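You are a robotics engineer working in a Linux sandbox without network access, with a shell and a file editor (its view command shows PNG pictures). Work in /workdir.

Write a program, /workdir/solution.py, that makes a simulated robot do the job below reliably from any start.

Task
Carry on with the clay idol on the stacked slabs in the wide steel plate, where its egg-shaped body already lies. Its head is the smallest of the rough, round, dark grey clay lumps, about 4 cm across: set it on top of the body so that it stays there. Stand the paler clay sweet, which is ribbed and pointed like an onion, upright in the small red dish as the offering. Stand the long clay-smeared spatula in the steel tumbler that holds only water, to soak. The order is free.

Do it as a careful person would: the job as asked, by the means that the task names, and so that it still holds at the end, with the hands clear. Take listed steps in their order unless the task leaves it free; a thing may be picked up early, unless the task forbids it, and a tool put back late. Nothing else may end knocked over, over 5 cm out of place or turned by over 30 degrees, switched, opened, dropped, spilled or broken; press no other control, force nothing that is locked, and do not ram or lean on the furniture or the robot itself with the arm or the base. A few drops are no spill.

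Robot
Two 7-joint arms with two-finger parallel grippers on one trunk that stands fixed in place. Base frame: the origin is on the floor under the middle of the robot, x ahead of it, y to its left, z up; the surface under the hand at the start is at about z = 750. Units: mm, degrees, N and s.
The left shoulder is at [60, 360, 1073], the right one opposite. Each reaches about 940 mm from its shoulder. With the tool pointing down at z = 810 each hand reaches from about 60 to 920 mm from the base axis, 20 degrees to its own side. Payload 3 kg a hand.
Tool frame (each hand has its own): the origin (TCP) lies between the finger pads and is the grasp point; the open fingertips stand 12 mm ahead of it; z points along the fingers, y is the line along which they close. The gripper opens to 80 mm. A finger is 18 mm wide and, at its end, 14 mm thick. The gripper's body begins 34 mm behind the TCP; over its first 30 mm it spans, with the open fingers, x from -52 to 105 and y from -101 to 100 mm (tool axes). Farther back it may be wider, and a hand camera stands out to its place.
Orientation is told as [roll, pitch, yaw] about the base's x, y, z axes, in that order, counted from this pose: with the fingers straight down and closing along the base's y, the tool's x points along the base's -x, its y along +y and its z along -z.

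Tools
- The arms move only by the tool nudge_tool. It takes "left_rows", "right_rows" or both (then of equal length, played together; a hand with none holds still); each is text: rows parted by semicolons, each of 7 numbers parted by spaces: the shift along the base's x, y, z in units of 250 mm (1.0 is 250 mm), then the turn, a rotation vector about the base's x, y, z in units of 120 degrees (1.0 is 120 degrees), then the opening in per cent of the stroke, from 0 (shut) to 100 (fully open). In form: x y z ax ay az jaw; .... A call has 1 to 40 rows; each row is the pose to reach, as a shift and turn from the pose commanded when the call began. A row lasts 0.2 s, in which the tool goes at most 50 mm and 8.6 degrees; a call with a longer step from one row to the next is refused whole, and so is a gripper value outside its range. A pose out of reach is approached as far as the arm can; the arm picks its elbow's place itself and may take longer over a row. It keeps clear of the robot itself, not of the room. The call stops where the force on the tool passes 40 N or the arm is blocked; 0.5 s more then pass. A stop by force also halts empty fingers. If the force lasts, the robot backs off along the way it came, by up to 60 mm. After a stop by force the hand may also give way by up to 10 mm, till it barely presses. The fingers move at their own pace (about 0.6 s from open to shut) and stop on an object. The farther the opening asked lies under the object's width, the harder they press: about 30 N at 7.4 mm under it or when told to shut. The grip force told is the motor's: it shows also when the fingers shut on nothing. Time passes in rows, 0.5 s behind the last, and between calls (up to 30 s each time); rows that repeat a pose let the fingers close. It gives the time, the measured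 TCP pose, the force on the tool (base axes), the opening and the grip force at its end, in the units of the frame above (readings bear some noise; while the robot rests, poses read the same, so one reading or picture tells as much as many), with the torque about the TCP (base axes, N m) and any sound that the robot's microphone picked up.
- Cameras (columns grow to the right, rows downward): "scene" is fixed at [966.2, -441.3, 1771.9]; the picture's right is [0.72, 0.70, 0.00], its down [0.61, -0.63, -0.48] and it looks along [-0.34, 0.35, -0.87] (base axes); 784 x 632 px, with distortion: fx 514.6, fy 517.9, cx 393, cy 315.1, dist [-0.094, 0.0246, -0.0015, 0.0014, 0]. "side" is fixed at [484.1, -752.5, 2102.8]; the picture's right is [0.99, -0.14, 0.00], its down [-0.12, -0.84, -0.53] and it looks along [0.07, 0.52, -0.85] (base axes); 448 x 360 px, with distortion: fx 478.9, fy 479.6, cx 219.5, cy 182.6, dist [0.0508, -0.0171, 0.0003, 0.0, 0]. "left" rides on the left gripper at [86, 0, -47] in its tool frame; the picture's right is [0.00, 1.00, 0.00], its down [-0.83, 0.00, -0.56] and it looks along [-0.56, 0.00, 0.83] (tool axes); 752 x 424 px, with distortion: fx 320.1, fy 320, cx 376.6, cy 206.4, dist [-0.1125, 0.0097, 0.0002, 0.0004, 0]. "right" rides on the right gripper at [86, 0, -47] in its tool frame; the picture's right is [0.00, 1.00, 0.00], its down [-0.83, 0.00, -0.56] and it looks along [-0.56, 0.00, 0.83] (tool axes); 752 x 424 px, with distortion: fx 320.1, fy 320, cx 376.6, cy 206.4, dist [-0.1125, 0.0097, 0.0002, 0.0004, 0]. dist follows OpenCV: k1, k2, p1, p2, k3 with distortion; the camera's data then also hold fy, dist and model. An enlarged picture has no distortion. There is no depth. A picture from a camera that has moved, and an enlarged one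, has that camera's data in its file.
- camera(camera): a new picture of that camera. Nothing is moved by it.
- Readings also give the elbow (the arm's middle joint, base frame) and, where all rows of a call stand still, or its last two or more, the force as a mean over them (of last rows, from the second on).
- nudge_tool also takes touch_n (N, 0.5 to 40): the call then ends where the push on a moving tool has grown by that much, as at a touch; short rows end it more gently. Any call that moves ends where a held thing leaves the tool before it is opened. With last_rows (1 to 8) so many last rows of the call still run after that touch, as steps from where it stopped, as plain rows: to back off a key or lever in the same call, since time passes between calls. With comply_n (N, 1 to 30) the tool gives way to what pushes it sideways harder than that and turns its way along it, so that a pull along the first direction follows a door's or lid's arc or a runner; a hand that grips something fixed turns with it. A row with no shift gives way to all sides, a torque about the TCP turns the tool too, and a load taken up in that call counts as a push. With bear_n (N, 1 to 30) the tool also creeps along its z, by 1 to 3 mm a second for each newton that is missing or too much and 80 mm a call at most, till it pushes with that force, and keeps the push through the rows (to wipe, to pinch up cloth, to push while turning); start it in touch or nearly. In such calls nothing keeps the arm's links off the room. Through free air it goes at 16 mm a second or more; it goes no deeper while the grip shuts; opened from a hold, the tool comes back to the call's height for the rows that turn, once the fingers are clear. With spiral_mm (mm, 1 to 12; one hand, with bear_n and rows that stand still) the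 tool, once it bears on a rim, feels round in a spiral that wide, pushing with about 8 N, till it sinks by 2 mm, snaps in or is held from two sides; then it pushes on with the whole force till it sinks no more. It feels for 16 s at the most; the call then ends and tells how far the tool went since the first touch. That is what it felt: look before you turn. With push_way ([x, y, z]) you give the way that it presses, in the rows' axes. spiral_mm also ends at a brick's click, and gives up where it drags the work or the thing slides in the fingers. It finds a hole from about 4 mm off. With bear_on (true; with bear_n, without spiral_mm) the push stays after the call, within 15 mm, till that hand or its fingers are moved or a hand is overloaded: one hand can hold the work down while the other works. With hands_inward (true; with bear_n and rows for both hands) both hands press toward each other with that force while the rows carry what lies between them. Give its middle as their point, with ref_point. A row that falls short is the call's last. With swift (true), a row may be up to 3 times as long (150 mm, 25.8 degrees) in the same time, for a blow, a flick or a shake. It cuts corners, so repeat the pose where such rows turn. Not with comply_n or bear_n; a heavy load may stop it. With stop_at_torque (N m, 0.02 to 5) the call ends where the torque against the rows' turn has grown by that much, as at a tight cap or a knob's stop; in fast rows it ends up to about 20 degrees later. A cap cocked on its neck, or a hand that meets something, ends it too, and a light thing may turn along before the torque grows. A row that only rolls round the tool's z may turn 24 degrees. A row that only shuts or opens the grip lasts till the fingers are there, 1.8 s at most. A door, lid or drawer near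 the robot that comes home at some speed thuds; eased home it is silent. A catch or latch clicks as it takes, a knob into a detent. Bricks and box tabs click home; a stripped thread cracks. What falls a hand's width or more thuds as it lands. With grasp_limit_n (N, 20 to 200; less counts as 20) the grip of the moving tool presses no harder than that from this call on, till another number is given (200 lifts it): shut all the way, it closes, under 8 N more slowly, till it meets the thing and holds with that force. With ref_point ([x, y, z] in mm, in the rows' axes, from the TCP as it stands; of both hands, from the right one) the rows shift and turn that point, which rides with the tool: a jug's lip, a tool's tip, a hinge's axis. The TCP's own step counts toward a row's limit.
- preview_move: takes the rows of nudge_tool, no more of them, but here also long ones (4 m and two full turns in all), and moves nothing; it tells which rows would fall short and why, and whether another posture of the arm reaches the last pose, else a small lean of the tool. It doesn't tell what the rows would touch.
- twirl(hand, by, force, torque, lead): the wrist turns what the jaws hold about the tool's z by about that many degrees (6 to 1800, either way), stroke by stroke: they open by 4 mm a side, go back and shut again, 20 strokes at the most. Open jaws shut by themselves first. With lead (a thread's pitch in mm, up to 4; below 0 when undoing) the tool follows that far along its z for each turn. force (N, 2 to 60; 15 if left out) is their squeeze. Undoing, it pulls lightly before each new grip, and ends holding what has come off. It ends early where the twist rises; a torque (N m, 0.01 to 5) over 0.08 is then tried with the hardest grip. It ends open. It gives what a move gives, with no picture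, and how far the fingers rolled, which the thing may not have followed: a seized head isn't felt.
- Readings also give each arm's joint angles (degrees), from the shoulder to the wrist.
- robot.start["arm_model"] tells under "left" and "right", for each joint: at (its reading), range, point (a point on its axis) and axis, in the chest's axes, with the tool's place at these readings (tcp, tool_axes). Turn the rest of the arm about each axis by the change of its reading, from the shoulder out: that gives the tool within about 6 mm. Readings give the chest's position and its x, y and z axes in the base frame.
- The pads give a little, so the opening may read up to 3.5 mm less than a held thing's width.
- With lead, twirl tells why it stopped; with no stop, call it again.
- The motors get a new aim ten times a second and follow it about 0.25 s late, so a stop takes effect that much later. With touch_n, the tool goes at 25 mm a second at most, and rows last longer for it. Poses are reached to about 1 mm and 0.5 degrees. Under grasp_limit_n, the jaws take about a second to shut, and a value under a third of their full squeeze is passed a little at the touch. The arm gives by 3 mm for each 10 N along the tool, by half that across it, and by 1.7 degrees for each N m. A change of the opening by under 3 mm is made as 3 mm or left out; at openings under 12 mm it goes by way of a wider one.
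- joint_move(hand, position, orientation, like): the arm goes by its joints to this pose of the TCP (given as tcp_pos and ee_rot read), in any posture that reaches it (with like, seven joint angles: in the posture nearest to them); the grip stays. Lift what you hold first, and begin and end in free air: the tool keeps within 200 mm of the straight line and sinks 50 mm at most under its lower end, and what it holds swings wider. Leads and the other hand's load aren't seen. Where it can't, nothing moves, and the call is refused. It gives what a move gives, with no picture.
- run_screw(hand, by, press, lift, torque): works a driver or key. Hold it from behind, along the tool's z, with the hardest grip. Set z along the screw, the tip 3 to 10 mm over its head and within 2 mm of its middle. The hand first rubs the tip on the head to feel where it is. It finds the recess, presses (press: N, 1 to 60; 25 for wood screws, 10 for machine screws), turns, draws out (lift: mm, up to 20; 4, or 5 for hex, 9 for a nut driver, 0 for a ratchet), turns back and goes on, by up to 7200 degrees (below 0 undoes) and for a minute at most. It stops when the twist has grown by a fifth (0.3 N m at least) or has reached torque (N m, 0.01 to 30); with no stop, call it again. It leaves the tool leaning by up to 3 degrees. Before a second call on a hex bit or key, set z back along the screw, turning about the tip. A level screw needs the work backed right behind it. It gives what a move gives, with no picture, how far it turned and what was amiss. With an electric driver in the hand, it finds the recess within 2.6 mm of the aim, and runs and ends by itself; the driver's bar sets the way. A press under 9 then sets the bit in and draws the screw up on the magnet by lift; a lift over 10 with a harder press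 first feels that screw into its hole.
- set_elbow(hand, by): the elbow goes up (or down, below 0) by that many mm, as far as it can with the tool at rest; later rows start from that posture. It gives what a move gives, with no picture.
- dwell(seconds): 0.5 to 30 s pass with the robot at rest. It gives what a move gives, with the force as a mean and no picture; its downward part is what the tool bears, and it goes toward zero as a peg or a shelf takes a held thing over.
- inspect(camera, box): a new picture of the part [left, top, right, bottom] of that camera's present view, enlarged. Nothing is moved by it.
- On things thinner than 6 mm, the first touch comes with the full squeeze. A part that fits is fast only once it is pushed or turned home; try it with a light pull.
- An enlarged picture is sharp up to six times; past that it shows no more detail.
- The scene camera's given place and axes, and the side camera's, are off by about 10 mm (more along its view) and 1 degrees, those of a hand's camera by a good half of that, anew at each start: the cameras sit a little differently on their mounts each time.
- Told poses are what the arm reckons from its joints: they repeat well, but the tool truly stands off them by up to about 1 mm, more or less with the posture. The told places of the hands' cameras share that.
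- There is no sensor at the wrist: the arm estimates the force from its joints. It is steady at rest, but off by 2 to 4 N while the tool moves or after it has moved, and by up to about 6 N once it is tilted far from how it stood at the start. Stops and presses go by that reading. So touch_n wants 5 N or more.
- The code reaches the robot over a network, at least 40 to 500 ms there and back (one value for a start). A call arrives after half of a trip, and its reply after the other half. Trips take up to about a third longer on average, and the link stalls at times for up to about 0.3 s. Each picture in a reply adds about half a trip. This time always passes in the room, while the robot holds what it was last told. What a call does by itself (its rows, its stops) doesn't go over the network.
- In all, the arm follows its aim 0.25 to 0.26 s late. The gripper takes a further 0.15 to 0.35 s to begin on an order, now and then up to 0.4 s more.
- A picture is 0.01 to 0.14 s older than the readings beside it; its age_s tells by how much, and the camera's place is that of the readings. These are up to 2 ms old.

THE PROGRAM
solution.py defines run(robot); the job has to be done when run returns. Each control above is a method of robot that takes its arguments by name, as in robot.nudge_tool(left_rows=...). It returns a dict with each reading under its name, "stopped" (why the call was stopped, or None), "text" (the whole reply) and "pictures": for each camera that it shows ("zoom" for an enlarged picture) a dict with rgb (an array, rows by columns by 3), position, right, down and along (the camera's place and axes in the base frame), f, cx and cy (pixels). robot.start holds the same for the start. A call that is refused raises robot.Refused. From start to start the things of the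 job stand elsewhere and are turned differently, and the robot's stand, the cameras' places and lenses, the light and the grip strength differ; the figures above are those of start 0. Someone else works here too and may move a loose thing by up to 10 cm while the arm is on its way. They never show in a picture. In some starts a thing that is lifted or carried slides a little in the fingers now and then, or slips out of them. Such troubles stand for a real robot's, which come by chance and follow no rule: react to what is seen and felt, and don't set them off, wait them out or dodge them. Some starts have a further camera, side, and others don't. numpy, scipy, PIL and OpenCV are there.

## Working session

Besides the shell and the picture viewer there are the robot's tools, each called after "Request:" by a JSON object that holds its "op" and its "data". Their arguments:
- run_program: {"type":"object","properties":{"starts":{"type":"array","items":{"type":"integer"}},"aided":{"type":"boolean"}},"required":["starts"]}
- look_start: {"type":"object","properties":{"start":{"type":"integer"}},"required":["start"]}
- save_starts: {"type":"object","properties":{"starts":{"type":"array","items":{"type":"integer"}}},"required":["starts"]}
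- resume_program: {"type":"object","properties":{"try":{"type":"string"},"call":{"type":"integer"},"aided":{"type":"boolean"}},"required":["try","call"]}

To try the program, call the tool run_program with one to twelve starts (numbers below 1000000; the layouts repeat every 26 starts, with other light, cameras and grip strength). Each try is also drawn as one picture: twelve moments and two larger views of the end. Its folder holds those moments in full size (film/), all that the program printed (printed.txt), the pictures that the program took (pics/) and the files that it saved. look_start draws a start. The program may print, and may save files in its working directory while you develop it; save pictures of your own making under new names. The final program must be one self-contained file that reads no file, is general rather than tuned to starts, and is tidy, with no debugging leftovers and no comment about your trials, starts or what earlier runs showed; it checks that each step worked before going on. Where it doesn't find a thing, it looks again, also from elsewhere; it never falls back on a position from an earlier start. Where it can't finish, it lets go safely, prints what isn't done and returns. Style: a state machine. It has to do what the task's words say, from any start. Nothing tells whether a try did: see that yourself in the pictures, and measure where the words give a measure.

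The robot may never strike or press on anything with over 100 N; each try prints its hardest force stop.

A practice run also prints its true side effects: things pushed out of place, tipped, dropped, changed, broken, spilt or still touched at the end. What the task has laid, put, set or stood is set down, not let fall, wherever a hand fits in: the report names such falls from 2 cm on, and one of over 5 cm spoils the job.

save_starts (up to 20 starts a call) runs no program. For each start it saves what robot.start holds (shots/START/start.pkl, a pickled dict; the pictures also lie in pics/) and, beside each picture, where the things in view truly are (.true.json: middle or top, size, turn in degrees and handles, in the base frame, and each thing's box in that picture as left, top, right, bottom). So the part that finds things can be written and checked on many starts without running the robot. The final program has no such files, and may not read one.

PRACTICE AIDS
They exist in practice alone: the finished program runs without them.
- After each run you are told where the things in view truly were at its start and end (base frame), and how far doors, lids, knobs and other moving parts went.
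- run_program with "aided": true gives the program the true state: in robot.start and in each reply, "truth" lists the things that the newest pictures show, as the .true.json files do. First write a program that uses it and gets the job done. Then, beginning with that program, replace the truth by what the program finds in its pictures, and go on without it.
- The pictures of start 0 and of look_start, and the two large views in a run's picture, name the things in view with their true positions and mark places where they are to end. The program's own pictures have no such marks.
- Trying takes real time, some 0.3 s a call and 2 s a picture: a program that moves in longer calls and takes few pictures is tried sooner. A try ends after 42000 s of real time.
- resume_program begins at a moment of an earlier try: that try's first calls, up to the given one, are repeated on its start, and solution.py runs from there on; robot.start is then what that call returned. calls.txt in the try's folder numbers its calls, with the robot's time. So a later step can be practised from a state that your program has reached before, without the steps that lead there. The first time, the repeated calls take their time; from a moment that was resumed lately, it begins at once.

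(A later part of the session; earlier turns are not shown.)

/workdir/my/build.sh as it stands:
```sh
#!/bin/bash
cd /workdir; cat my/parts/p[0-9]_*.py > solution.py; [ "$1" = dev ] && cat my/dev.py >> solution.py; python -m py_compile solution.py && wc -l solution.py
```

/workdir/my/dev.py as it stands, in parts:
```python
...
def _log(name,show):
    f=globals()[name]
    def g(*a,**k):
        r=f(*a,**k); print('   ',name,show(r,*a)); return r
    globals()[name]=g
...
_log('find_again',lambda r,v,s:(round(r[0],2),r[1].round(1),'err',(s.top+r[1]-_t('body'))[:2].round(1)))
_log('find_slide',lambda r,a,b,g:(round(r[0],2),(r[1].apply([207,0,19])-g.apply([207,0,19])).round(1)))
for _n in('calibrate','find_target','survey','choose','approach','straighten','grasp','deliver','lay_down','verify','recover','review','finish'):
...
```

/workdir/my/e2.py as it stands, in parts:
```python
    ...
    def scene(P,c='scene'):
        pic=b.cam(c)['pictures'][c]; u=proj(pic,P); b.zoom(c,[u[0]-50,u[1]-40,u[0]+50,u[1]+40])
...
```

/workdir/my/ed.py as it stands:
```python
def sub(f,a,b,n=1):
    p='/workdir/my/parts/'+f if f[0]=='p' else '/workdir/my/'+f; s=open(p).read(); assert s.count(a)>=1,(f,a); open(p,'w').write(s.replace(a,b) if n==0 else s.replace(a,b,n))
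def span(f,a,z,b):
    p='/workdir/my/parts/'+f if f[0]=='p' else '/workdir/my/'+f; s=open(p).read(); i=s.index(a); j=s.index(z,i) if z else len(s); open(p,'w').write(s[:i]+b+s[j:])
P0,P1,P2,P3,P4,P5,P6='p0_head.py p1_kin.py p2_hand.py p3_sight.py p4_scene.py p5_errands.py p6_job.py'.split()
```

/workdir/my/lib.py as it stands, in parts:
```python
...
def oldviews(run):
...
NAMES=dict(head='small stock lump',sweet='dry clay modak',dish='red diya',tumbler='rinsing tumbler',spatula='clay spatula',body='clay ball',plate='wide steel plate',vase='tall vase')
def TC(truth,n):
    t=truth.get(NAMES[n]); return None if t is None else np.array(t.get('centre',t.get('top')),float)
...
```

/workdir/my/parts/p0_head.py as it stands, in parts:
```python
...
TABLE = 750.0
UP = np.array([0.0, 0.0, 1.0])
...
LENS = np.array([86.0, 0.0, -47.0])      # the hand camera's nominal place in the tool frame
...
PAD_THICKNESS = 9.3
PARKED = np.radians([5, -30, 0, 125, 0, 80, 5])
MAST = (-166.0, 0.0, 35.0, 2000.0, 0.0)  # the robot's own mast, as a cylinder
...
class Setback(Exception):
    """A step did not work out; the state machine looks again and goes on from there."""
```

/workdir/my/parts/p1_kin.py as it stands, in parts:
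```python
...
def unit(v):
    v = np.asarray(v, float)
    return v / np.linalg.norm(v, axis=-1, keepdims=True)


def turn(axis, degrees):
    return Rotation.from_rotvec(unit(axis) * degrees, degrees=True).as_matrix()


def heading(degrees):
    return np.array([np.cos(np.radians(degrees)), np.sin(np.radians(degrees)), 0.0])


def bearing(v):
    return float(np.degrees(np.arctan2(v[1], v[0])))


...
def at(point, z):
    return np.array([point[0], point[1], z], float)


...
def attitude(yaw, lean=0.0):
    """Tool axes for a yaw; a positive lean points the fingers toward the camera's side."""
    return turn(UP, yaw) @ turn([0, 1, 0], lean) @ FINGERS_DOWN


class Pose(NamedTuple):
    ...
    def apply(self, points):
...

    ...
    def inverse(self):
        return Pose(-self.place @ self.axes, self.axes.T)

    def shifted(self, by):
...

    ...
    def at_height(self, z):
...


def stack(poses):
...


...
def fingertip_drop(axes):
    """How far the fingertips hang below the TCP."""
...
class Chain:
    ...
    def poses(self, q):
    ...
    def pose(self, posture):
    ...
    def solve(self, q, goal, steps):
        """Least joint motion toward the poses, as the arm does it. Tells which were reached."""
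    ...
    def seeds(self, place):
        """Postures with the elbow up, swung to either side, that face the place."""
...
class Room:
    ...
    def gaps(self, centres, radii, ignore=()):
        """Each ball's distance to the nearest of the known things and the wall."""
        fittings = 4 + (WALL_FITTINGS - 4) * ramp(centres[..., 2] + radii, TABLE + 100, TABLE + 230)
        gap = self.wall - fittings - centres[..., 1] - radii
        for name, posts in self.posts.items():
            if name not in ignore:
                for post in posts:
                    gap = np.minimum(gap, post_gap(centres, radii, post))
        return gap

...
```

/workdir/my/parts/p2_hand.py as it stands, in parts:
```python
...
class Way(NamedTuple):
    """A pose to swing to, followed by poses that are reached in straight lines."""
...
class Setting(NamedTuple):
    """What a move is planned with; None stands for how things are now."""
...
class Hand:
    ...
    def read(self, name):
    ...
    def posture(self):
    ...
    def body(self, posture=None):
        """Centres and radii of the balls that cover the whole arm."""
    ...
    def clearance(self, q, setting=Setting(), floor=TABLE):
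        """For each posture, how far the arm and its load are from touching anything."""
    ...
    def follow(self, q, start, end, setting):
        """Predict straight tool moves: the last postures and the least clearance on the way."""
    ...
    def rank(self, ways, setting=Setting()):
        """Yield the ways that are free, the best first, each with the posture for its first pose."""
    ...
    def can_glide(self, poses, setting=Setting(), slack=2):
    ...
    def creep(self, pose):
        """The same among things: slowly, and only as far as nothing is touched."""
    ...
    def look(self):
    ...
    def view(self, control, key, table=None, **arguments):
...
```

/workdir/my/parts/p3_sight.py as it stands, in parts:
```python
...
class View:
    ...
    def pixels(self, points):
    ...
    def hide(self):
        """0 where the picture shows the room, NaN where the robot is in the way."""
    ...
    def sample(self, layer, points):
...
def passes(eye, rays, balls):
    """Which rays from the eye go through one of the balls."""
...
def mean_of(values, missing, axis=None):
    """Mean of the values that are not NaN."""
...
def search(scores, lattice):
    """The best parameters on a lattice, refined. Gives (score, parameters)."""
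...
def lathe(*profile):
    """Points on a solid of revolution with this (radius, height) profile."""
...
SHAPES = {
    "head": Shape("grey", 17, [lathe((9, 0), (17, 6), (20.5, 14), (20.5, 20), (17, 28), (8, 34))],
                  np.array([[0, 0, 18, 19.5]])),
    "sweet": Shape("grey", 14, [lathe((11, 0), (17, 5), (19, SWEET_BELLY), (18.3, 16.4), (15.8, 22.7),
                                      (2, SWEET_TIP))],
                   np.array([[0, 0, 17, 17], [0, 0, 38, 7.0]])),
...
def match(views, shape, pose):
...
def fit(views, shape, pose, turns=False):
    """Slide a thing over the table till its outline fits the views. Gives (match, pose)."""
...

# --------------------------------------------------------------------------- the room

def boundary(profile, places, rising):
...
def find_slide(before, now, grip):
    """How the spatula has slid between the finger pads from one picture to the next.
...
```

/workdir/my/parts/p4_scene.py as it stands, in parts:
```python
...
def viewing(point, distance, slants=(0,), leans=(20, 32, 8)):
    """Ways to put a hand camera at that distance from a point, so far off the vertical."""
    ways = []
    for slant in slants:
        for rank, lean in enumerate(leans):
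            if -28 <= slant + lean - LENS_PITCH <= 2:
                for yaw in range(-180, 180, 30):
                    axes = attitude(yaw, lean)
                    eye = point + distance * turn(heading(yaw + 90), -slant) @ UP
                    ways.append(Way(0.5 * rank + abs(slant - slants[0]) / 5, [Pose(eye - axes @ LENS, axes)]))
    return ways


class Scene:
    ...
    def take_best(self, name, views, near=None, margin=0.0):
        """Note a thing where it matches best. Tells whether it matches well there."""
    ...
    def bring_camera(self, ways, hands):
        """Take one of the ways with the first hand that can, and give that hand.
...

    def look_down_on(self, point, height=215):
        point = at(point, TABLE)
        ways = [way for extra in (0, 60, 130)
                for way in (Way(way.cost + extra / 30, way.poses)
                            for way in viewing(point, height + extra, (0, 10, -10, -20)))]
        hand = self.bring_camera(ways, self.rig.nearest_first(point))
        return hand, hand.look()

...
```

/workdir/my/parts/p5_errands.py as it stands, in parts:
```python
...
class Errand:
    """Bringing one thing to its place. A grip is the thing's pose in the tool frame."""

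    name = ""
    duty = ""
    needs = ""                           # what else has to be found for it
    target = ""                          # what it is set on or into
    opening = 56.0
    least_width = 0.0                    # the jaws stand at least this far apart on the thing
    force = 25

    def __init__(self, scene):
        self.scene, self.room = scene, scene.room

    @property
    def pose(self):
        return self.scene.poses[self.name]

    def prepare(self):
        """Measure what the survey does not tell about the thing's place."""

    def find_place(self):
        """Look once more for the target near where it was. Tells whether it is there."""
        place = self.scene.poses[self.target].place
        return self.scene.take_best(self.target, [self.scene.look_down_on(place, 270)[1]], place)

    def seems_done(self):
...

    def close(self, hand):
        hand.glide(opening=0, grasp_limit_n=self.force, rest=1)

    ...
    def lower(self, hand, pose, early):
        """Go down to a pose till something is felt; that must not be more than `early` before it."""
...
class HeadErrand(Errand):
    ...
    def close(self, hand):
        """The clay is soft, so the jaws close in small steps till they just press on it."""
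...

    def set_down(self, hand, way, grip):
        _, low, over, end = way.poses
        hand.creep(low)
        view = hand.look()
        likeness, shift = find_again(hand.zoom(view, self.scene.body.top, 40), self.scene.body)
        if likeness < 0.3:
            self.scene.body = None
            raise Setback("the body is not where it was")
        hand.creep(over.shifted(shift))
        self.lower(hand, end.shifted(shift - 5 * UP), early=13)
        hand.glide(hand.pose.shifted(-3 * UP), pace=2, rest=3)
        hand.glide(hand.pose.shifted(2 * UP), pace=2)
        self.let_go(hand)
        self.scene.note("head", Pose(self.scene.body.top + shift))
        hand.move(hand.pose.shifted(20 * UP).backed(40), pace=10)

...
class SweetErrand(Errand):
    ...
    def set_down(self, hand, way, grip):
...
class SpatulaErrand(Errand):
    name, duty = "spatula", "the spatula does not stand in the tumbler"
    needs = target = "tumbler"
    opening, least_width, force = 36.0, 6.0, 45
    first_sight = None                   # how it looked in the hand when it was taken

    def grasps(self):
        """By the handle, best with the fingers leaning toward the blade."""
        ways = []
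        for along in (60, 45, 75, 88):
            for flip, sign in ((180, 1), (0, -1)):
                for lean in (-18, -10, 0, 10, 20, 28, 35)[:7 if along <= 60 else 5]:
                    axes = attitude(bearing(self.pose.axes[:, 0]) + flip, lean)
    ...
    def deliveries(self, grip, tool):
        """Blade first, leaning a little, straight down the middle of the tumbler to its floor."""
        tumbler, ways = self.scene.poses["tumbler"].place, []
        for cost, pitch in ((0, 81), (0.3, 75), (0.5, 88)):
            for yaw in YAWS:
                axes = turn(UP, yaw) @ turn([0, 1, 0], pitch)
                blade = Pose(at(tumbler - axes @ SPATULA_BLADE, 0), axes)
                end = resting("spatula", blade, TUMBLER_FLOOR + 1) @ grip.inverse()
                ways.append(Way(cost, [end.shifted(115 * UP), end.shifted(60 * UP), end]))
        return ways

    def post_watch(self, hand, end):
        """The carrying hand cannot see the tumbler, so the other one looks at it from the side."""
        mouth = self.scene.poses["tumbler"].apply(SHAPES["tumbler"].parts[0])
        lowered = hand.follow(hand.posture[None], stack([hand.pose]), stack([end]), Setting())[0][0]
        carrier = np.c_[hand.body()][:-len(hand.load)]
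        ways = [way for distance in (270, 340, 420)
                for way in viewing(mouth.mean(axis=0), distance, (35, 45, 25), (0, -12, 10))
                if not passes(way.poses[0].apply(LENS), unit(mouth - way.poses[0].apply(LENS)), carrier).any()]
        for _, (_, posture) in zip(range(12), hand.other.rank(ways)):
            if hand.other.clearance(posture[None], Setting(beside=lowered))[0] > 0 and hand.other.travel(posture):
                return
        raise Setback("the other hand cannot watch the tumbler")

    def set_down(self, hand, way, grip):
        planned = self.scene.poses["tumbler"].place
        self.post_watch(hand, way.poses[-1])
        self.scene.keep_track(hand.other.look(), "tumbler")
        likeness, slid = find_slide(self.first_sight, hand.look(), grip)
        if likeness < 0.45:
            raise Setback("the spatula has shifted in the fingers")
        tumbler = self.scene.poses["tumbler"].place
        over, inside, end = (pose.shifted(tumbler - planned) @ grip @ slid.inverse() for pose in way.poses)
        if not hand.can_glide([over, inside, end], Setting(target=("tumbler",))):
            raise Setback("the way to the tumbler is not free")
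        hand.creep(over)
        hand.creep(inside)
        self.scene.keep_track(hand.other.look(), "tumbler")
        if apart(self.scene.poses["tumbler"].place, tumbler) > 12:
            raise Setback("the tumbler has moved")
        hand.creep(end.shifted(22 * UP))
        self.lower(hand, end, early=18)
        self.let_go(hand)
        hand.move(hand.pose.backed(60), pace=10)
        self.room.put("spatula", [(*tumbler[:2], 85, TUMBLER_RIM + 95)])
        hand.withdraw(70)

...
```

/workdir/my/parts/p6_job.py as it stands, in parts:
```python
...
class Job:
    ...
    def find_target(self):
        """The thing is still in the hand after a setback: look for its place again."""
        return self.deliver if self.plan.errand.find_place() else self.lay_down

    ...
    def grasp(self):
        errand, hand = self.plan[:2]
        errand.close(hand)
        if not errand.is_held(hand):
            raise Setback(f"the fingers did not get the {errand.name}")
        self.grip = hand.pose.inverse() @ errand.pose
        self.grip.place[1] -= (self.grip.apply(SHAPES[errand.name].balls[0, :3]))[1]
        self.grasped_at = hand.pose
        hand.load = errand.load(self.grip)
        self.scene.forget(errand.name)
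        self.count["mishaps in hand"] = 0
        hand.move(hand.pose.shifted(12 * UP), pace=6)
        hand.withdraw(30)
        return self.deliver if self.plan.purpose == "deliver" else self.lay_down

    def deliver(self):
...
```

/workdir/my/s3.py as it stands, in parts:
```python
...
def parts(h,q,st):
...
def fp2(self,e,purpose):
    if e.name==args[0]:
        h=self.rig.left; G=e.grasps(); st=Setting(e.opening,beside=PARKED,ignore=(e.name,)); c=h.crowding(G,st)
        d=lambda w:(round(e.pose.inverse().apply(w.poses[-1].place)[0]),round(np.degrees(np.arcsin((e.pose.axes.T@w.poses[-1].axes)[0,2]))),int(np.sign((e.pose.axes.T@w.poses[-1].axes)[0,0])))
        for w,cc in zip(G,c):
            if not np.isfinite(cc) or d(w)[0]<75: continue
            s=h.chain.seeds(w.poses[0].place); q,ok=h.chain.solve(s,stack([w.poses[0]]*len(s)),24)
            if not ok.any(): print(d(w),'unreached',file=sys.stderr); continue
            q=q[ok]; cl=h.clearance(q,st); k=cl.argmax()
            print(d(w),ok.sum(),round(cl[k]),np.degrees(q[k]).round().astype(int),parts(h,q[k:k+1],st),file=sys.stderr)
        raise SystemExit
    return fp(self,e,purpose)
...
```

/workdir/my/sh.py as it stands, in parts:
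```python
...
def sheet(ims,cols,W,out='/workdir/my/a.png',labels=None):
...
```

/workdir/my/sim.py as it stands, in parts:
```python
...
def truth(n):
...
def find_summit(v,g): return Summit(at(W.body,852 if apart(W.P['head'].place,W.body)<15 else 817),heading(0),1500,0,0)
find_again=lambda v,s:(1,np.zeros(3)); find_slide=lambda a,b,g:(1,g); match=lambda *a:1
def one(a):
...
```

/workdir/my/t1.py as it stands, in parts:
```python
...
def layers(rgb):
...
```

```bash
cd /workdir/my; python - <<'E'
s=open('s3.py').read()
s=s.replace("s=h.chain.seeds(w.poses[0].place); q,ok=h.chain.solve(s,stack([w.poses[0]]*len(s)),24)","s=np.random.default_rng(0).uniform(*h.chain.limits.T,(600,7)); q,ok=h.chain.solve(s,stack([w.poses[0]]*len(s)),50)")
s=s.replace("q=q[ok]; cl=h.clearance(q,st);","q=q[ok]; cl=h.clearance(q,st); q2,g=h.follow(q,stack([w.poses[0]]*len(q)),stack([w.poses[-1]]*len(q)),st); cl=np.minimum(cl,np.maximum(g,-99)+(g>0)*20);")
open('s4.py','w').write(s)
E
python s4.py spatula 16/0 2/0
```

```text
(75, -18, 1) 222 -12 [-81 -94  90 170  76  85  60] {'room': (-12, 16)}
(75, -10, 1) 175 -20 [-85 -94  88 171  80  89  54] {'room': (-19, 16)}
(75, 0, 1) unreached
(75, -20, -1) 196 -27 [ -81  -94   91  170   74   84 -119] {'room': (-26, 56)}
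(88, -18, 1) 239 -3 [ 104   60 -101  172   55   55   74] {'room': (-2, 16)}
(88, -10, 1) 198 -10 [ 97  94 -93 171  80  89  57] {'room': (-10, 16)}
(88, 0, 1) unreached
(88, 10, 1) unreached
(88, 0, -1) unreached
(88, -10, -1) 156 -28 [  97   94  -93  171   80   89 -123] {'room': (-28, 56)}
(88, -20, -1) 212 -17 [ 101   94  -89  169   74   85 -117] {'room': (-17, 56)}
(75, -18, 1) 67 11 [ 63  -3 -55 156 131 -24 -75] {'room': (11, 20)}
(75, -10, 1) 183 4 [109  94 -91 170  91  84  -9] {'room': (3, 20)}
(75, 0, 1) 254 -6 [-81 -94  85 165  86  95 -14] {'room': (-6, 20)}
(75, 10, -1) 307 -27 [ -91  -94   83  160   82  106 -200] {'room': (-26, 40)}
(75, 0, -1) 253 -25 [ -81  -94   85  165   86   95 -194] {'room': (-25, 40)}
(75, -10, -1) 209 -21 [ -71  -94   89  170   91   84 -189] {'room': (-20, 40)}
(75, -20, -1) 62 -9 [-76  -7  81 153 150 -19  85] {'room': (-8, 40)}
(88, -18, 1) 63 22 [ 45  -3 -34 157 132 -24 -73] {}
(88, -10, 1) 126 14 [-67 -94  89 172  91  84  -6] {'room': (13, 20)}
(88, 0, 1) 205 4 [-78 -94  85 167  86  95 -13] {'room': (4, 20)}
(88, 10, 1) 312 -9 [ 93  90 -98 162  80 102 -18] {'room': (-9, 15)}
(88, 18, -1) 307 -36 [  85   90  -98  157   77  110 -202] {'room': (-36, 15)}
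(88, 10, -1) 307 -17 [ -88  -94   83  161   81  106 -198] {'room': (-16, 40)}
(88, 0, -1) 210 -15 [ -78  -94   85  167   86   95 -193] {'room': (-15, 40)}
(88, -10, -1) 147 -10 [ -67  -94   89  172   91   84 -186] {'room': (-10, 40)}
(88, -20, -1) 57 1 [-69  -9  76 155 153 -19  85] {'room': (1, 40)}
```

```bash
cd /workdir/my; python - <<'E'
from ed import *
span(P5,'''        ways = []
        for along in (60, 45''','    def close(self, hand):\n        super()','''        ridge = self.pose.apply(np.linspace((0, 0, 14), (108, 0, 24), 28))
        ways = []
        for along in (55, 42, 70, 85, 97):
            for flip, sign in ((180, 1), (0, -1)):
                for lean in (-18, -10, 0, 10, 20, 28, 35):
                    axes = attitude(bearing(self.pose.axes[:, 0]) + flip, lean)
                    grasp = Pose(self.pose.apply([along, 0, 0]), axes)
                    grasp = grasp.at_height(TABLE + max(7.5 + along / 10, 2.5 + fingertip_drop(axes)))
                    x, _, z = grasp.inverse().apply(ridge).T
                    if not ((x > PALM[0] - 2) & (z < PALM[2] + 1)).any():
                        ways.append(Way((35 - sign * lean) / 12 + abs(along - 55) / 15,
                                        [grasp.shifted(125 * UP), grasp.shifted(40 * UP), grasp]))
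        return ways

''')
sub(P0,"PARKED =","PALM = np.array([-52.0, 0.0, -34.0])      # the gripper body's front edge, opposite the camera\nPARKED =")
E
cat > s5.py <<'E'
import sys; args=sys.argv[1:]; __name__='x'
exec(open('/workdir/my/sim.py').read())
def pw(self,hand,end):
    mouth = self.scene.poses["tumbler"].apply(SHAPES["tumbler"].parts[0])
    lowered = hand.follow(hand.posture[None], stack([hand.pose]), stack([end]), Setting())[0][0]
    carrier = np.c_[hand.body()][:-len(hand.load)]
    P=lambda *a:print(*a,file=sys.stderr)
    P(hand.side,hand.pose.place.round(),hand.pose.axes[:,2].round(2),np.degrees(hand.posture).round(),mouth.mean(0))
    all_=[way for distance in (270, 340, 420) for way in viewing(mouth.mean(axis=0), distance, (35, 45, 25), (0, -12, 10))]
    ways=[way for way in all_ if not passes(way.poses[0].apply(LENS), unit(mouth - way.poses[0].apply(LENS)), carrier).any()]
    r=list(hand.other.rank(ways)); P(len(all_),len(ways),len(r),[round(hand.other.clearance(p[None], Setting(beside=lowered))[0]) for _,p in r[:12]],[w.poses[0].apply(LENS).round() for w in ways[:60:6]])
    raise SystemExit
SpatulaErrand.post_watch=pw
for a in args:
    try: one(tuple(map(int,a.split('/'))))
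    except SystemExit: pass
E
python s5.py 17/0;  python sim.py "[2,8,16,24]" "[0]" v
```

```text
2/0 sw:r0 he:r0 sp:l*0 sp:r35 149 30 [925, 936, 1038] [2, 2, 6] [] 
8/0 sw:r0 he:l20 sp:l*10 sp:r35 135 30 [926, 911, 1038] [2, 1, 7] [] 
16/0 sw:r0 he:l0 84 12 [925, 913] [2, 1] ['1x not done: the spatula does not stand in the tumbler'] {'head': [395, -20], 'sweet': [367, 206], 'dish': [393, -407], 'tumbler': [273, -13], 'spatula': [233, 560]}
24/0 sw:r0 he:r0 sp:l*28 sp:r28 141 25 [925, 936, 1023] [2, 2, 5] [] 
n 4 with setbacks 1 not done 1 relays 3 cpu 24.0 30left [ 337.   81. 1023.] [-0.45  0.77 -0.45] [ 84.  21. -36. 109.  -4. 116. -17.] [342.  72. 848.]
216 140 1 [38] [array([ 497.,   72., 1069.]), array([ 187.,   72., 1069.]), array([ 419.,  206., 1069.]), array([ 265.,  -62., 1069.]), array([ 247.,  237., 1039.]), array([ 437.,  -93., 1039.]), array([ 243.,  129., 1093.]), array([ 285.,  171., 1093.]), array([ 342.,  186., 1093.]), array([ 511.,  170., 1127.])]
```

```bash
cd /workdir/my; grep -n "PALM" parts/*.py | cut -c1-140; sed -i 's/d(w)\[0\]<75/d(w)[0]<80/' s3.py; python s3.py spatula 16/0
```

```text
parts/p0_head.py:26:PALM = np.array([-52.0, 0.0, -34.0])      # the gripper body's front edge, opposite the camera
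parts/p5_errands.py:268:                    if not ((x > PALM[0] - 2) & (z < PALM[2] + 1)).any():(85, -18, 1) unreached
(85, -10, 1) unreached
(85, 0, 1) unreached
(85, 10, 1) unreached
(85, -10, -1) unreached
(85, -20, -1) 1 -40 [-156   38  126  171  -59   61  -27] {'room': (-39, 4), 'col': (-15, 10)}
(85, -28, -1) 7 -10 [ 17 -27 -40 170 -52  59 -28] {'room': (-10, 55), 'col': (-2, 9)}
(85, -35, -1) 14 -2 [ 119   30 -124  171   -9   44  -55] {'room': (-1, 55)}
(97, -18, 1) unreached
(97, -10, 1) unreached
(97, 0, 1) unreached
(97, 10, 1) unreached
(97, 20, 1) unreached
(97, 0, -1) unreached
(97, -10, -1) unreached
(97, -20, -1) 4 -10 [ 14 -30 -40 171 -50  53 -31] {'room': (-10, 56), 'col': (-7, 10)}
(97, -28, -1) 11 -1 [ 111   43 -109  172   24   45  -79] {'room': (-1, 55)}
(97, -35, -1) 14 7 [-21 -18   9 168 -35  53 -34] {'room': (7, 55)}
```

```bash
cd /workdir/my; cat > t10.py <<'E'
from lib import *
ims=[]
for r,k0,ks in (('009_start0',25,(28,29)),('009_start4',34,(37,38))):
    V=oldviews(r); v0=V[k0]; t=v0.truth[NAMES['spatula']]
    ax=turn(UP,t['yaw']); sp=Pose(at(TC(v0.truth,'spatula')-102*ax[:,0],TABLE),ax); grip=v0.tool.inverse()@sp
    for k in ks:
        v=V[k]; B=SHAPES['spatula'].balls; v.blockers=np.vstack([v.blockers,np.c_[(v.tool@grip).apply(B[:,:3]),B[:,3]+4]]); v.hidden=None
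        P=Pose(at(TC(v.truth,'tumbler'),TABLE)); f=fit([v],SHAPES['tumbler'],P)
        print(r,k,v.tool.place[2],round(match([v],SHAPES['tumbler'],P),2),round(f[0],2),(f[1].place-P.place).round(1))
        im=v.rgb.copy()
        for p in v.pixels(P.apply(SHAPES['tumbler'].parts[0])): cv2.circle(im,tuple(int(x) for x in p),2,(0,255,0),-1)
        ims+=[im,np.nan_to_num(v.layers['pale']+v.hide(),nan=.5)]
sheet(ims,4,450)
E
python t10.py
```

```text
009_start0 28 961.8118534700001 -1.0 -1.0 [0. 0. 0.]
009_start0 29 899.12057568 0.46 0.57 [-1.4 -0.2  0. ]
009_start4 37 961.85693475 -1.0 -1.0 [0. 0. 0.]
009_start4 38 899.9350218 0.5 0.55 [-0.4  0.2  0. ]
```

View /workdir/my/a.png

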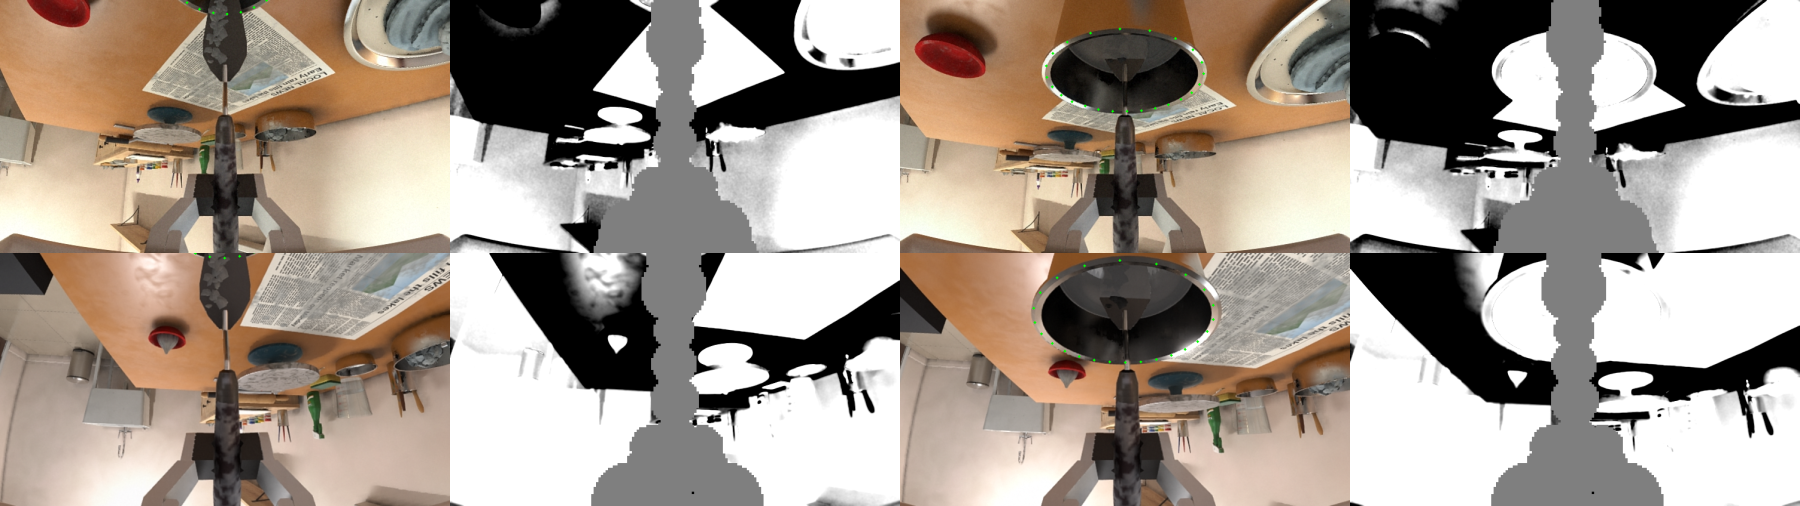

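```bash
cd /workdir/my; python - <<'E'
from ed import *
sub(P3,'''# --------------------------------------------------------------------------- the room
''','''def rim_shine(view, place):
    """How much brighter than its inside the tumbler's rim shows, if it stands about there."""
    def contrast(shifts):
        feet = at(place, TABLE) + np.c_[shifts, np.zeros(len(shifts))][:, None]
        rim, inside = (view.sample("shade", feet + lathe((radius, 98))) for radius in (34, 28))
        return mean_of(np.clip(rim - inside, -0.5, 0.5), 0.0, axis=1)

    return search(contrast, np.mgrid[-6:7, -6:7])[0]


# --------------------------------------------------------------------------- the room
''')
span(P5,'    def post_watch(','        hand.creep(end.shifted(22','''    def set_down(self, hand, way, grip):
        """The camera sees the tumbler again only when the blade is well inside."""
        tumbler = self.scene.poses["tumbler"].place
        likeness, slid = find_slide(self.first_sight, hand.look(), grip)
        if likeness < 0.45:
            raise Setback("the spatula has shifted in the fingers")
        over, inside, end = (pose @ grip @ slid.inverse() for pose in way.poses)
        if not hand.can_glide([over, inside, end], Setting(target=("tumbler",))):
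            raise Setback("the way into the tumbler is not free")
        hand.creep(over)
        hand.creep(inside)
''')
sub(P5,'''        hand.creep(end.shifted(22 * UP))
        self.lower(hand, end, early=18)
''','''        self.lower(hand, end, early=18)
        if rim_shine(hand.look(), tumbler) < 0.22:
            raise Setback("the tumbler is not around the blade")
''')
sub(P5,"[end.shifted(115 * UP), end.shifted(60 * UP), end]","[end.shifted(115 * UP), end.shifted(22 * UP), end]")
sub(P5,'''        """Blade first, leaning a little, straight down the middle of the tumbler to its floor."""
        tumbler, ways = self.scene.poses["tumbler"].place, []
        for cost, pitch in ((0, 81), (0.3, 75), (0.5, 88)):
''','''        """Blade first, leaning a little, straight down the middle of the tumbler to its floor.

        That takes a grip with the fingers leaning toward the blade and the camera on its side.
        """
        tumbler, ways = self.scene.poses["tumbler"].place, []
        suits = grip.axes[0, 0] > 0 and grip.axes[2, 0] > np.sin(np.radians(15))
        for cost, pitch in ((0, 81), (0.3, 75), (0.5, 88)) if suits else ():
''')
sub(P5,'''    first_sight = None ''','''    carried_blind = True
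    first_sight = None ''')
sub(P5,'''    force = 25

''','''    force = 25
    carried_blind = False                # the camera does not see the target on the way down

''')
sub(P5,'''        return self.scene.take_best(self.target, [self.scene.look_down_on(place, 270)[1]], place)
''','''        return any(self.scene.take_best(self.target, [self.scene.look_down_on(place, 270, aside)[1]], place)
                   for aside in (90, -90))
''')
span(P4,'    def look_down_on(','        hand = self.bring_camera(ways, self.rig','''    def look_down_on(self, point, height=215, aside=0):
        """Gives a hand and its picture, in which the point lies so far beside the middle."""
        ways = [Way(way.cost + extra / 30, [way.poses[0] @ Pose(np.array([0.0, aside, 0.0]))])
                for extra in (0, 60, 130) for way in viewing(at(point, TABLE), height + extra, (0, 10, -10, -20))]
''')
sub(P6,'''        return self.deliver if self.plan.purpose == "deliver" else self.lay_down
''','''        if self.plan.purpose == "relay":
            return self.lay_down
        return self.find_target if errand.carried_blind else self.deliver
''')
sub(P6,'''"""The thing is still in the hand after a setback: look for its place again."""''','''"""With the thing in the hand, look for its place once more."""''')
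sub(P1,"TABLE + 100, TABLE + 230)","TABLE + 170, TABLE + 300)")
sub('sim.py',"find_again=lambda","rim_shine=lambda *a:1; find_again=lambda")
sub('dev.py',"_log('find_slide'","_log('rim_shine',lambda r,*a:round(r,2)); _log('find_slide'")
sub('t10.py',"        im=v.rgb.copy()","        print('shine',round(rim_shine(v,P.place),2),'elsewhere',[round(rim_shine(v,P.place+d*heading(a)),2) for d in (25,60) for a in range(0,360,60)])\n        im=v.rgb.copy()")
E
python t10.py | grep shine; time python sim.py "range(26)" "[0]" v | cut -c1-150
```

```text
shine 0.5 elsewhere [0.19, 0.5, 0.0, 0.0, 0.12, 0.25, 0.09, 0.0, 0.0, 0.0, 0.04, 0.05]
shine 0.48 elsewhere [0.09, 0.2, 0.16, 0.12, 0.14, 0.14, 0.03, 0.24, 0.12, 0.18, 0.03, 0.04]
shine 0.0 elsewhere [0.5, 0.0, 0.0, 0.0, 0.16, 0.34, 0.1, 0.0, 0.0, 0.0, -0.03, 0.09]
shine 0.47 elsewhere [0.12, 0.19, 0.21, 0.08, 0.2, 0.04, -0.06, 0.12, 0.21, 0.21, 0.1, 0.2]
0/0 sw:r0 he:r42 sp:l35 114 17 [915, 923, 1023] [2, 3, 5] [] 
1/0 sw:r0 he:l0 sp:l35 106 18 [925, 912, 1025] [2, 1, 6] [] 
2/0 sw:r0 he:r0 sp:l*18 sp:r35 142 23 [925, 936, 1037] [2, 2, 8] [] 
3/0 sw:r0 he:l0 sp:l35 105 19 [902, 912, 1223] [1, 1, 5] [] 
4/0 sw:r0 he:r0 sp:r35 111 20 [925, 936, 1039] [2, 2, 3] [] 
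5/0 sw:r0 he:l0 sp:l35 105 18 [925, 913, 1023] [2, 1, 4] [] 
6/0 sw:r20 he:r0 sp:l35 112 19 [909, 936, 1027] [2, 2, 5] [] 
7/0 sw:l10 he:r0 sp:l35 115 19 [909, 936, 1050] [2, 2, 6] [] 
8/0 sw:r0 he:l20 sp:l*18 sp:l35 125 21 [926, 911, 1088] [2, 1, 5] [] 
9/0 sw:l10 he:l18 sp:l35 107 17 [902, 912, 1023] [1, 1, 3] [] 
10/0 sw:r20 he:l0 sp:l35 105 19 [926, 912, 1023] [2, 1, 5] [] 
11/0 sw:r0 he:r20 sp:l35 113 20 [925, 930, 1247] [2, 2, 5] [] 
12/0 sw:r20 he:r0 sp:l35 108 17 [927, 947, 1050] [2, 2, 4] [] 
13/0 sw:r0 he:r0 sp:l35 116 21 [925, 936, 1025] [2, 2, 5] [] 
14/0 sw:r0 he:r0 sp:l20 116 17 [924, 936, 1023] [3, 2, 5] [] 
15/0 sw:r0 he:l0 sp:l*10 sp:r35 128 23 [900, 913, 1063] [1, 1, 7] [] 
16/0 sw:r0 he:l0 sp:l*35 sp:l28 127 25 [925, 913, 1227] [2, 1, 7] [] 
17/0 sw:r20 he:l0 sp:l20 106 19 [911, 912, 1084] [1, 1, 4] [] 
18/0 sw:r0 he:r42 sp:l35 114 20 [928, 923, 1050] [3, 4, 4] [] 
19/0 sw:r0 he:r0 sp:l20 113 18 [925, 936, 1228] [2, 2, 5] [] 
20/0 sw:r0 he:r30 sp:l35 116 19 [926, 929, 1063] [2, 3, 5] [] 
21/0 sw:l20 he:r42 sp:l20 113 17 [927, 938, 1142] [2, 4, 4] [] 
22/0 sw:r0 he:l0 sp:l35 111 25 [927, 913, 1037] [4, 1, 5] [] 
23/0 sw:r0 he:l0 sp:r35 111 17 [938, 913, 1037] [2, 1, 5] [] 
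24/0 sw:r0 he:r0 sp:l*10 sp:r35 135 23 [925, 936, 1023] [2, 2, 5] [] 
25/0 sw:r0 he:l0 sp:l20 104 22 [926, 912, 1038] [2, 1, 4] [] 
n 26 with setbacks 0 not done 0 relays 5 cpu 20.0 25
real	4m58.599s
user	8m32.686s
sys	0m0.708s
```

```bash
cd /workdir/my; python - <<'E'
from ed import *
sub(P3,"return mean_of(np.clip(rim - inside, -0.5, 0.5), 0.0, axis=1)","return np.nan_to_num(np.clip(rim - inside, -0.5, 0.5)).mean(axis=1)")
sub(P5,"tumbler) < 0.22:","tumbler) < 0.24:")
E
python t10.py | grep shine
./build.sh dev
```

```text
shine 0.06 elsewhere [0.03, 0.04, 0.0, 0.0, 0.03, 0.06, 0.06, 0.0, 0.0, 0.0, 0.02, 0.02]
shine 0.36 elsewhere [0.06, 0.12, 0.1, 0.09, 0.1, 0.11, 0.02, 0.18, 0.04, 0.1, 0.03, 0.03]
shine 0.0 elsewhere [0.04, 0.0, 0.0, 0.0, 0.02, 0.06, 0.04, 0.0, 0.0, 0.0, -0.01, 0.04]
shine 0.36 elsewhere [0.08, 0.18, 0.11, 0.04, 0.14, 0.03, -0.06, 0.06, 0.03, 0.13, 0.06, 0.11]
1981 solution.py
```

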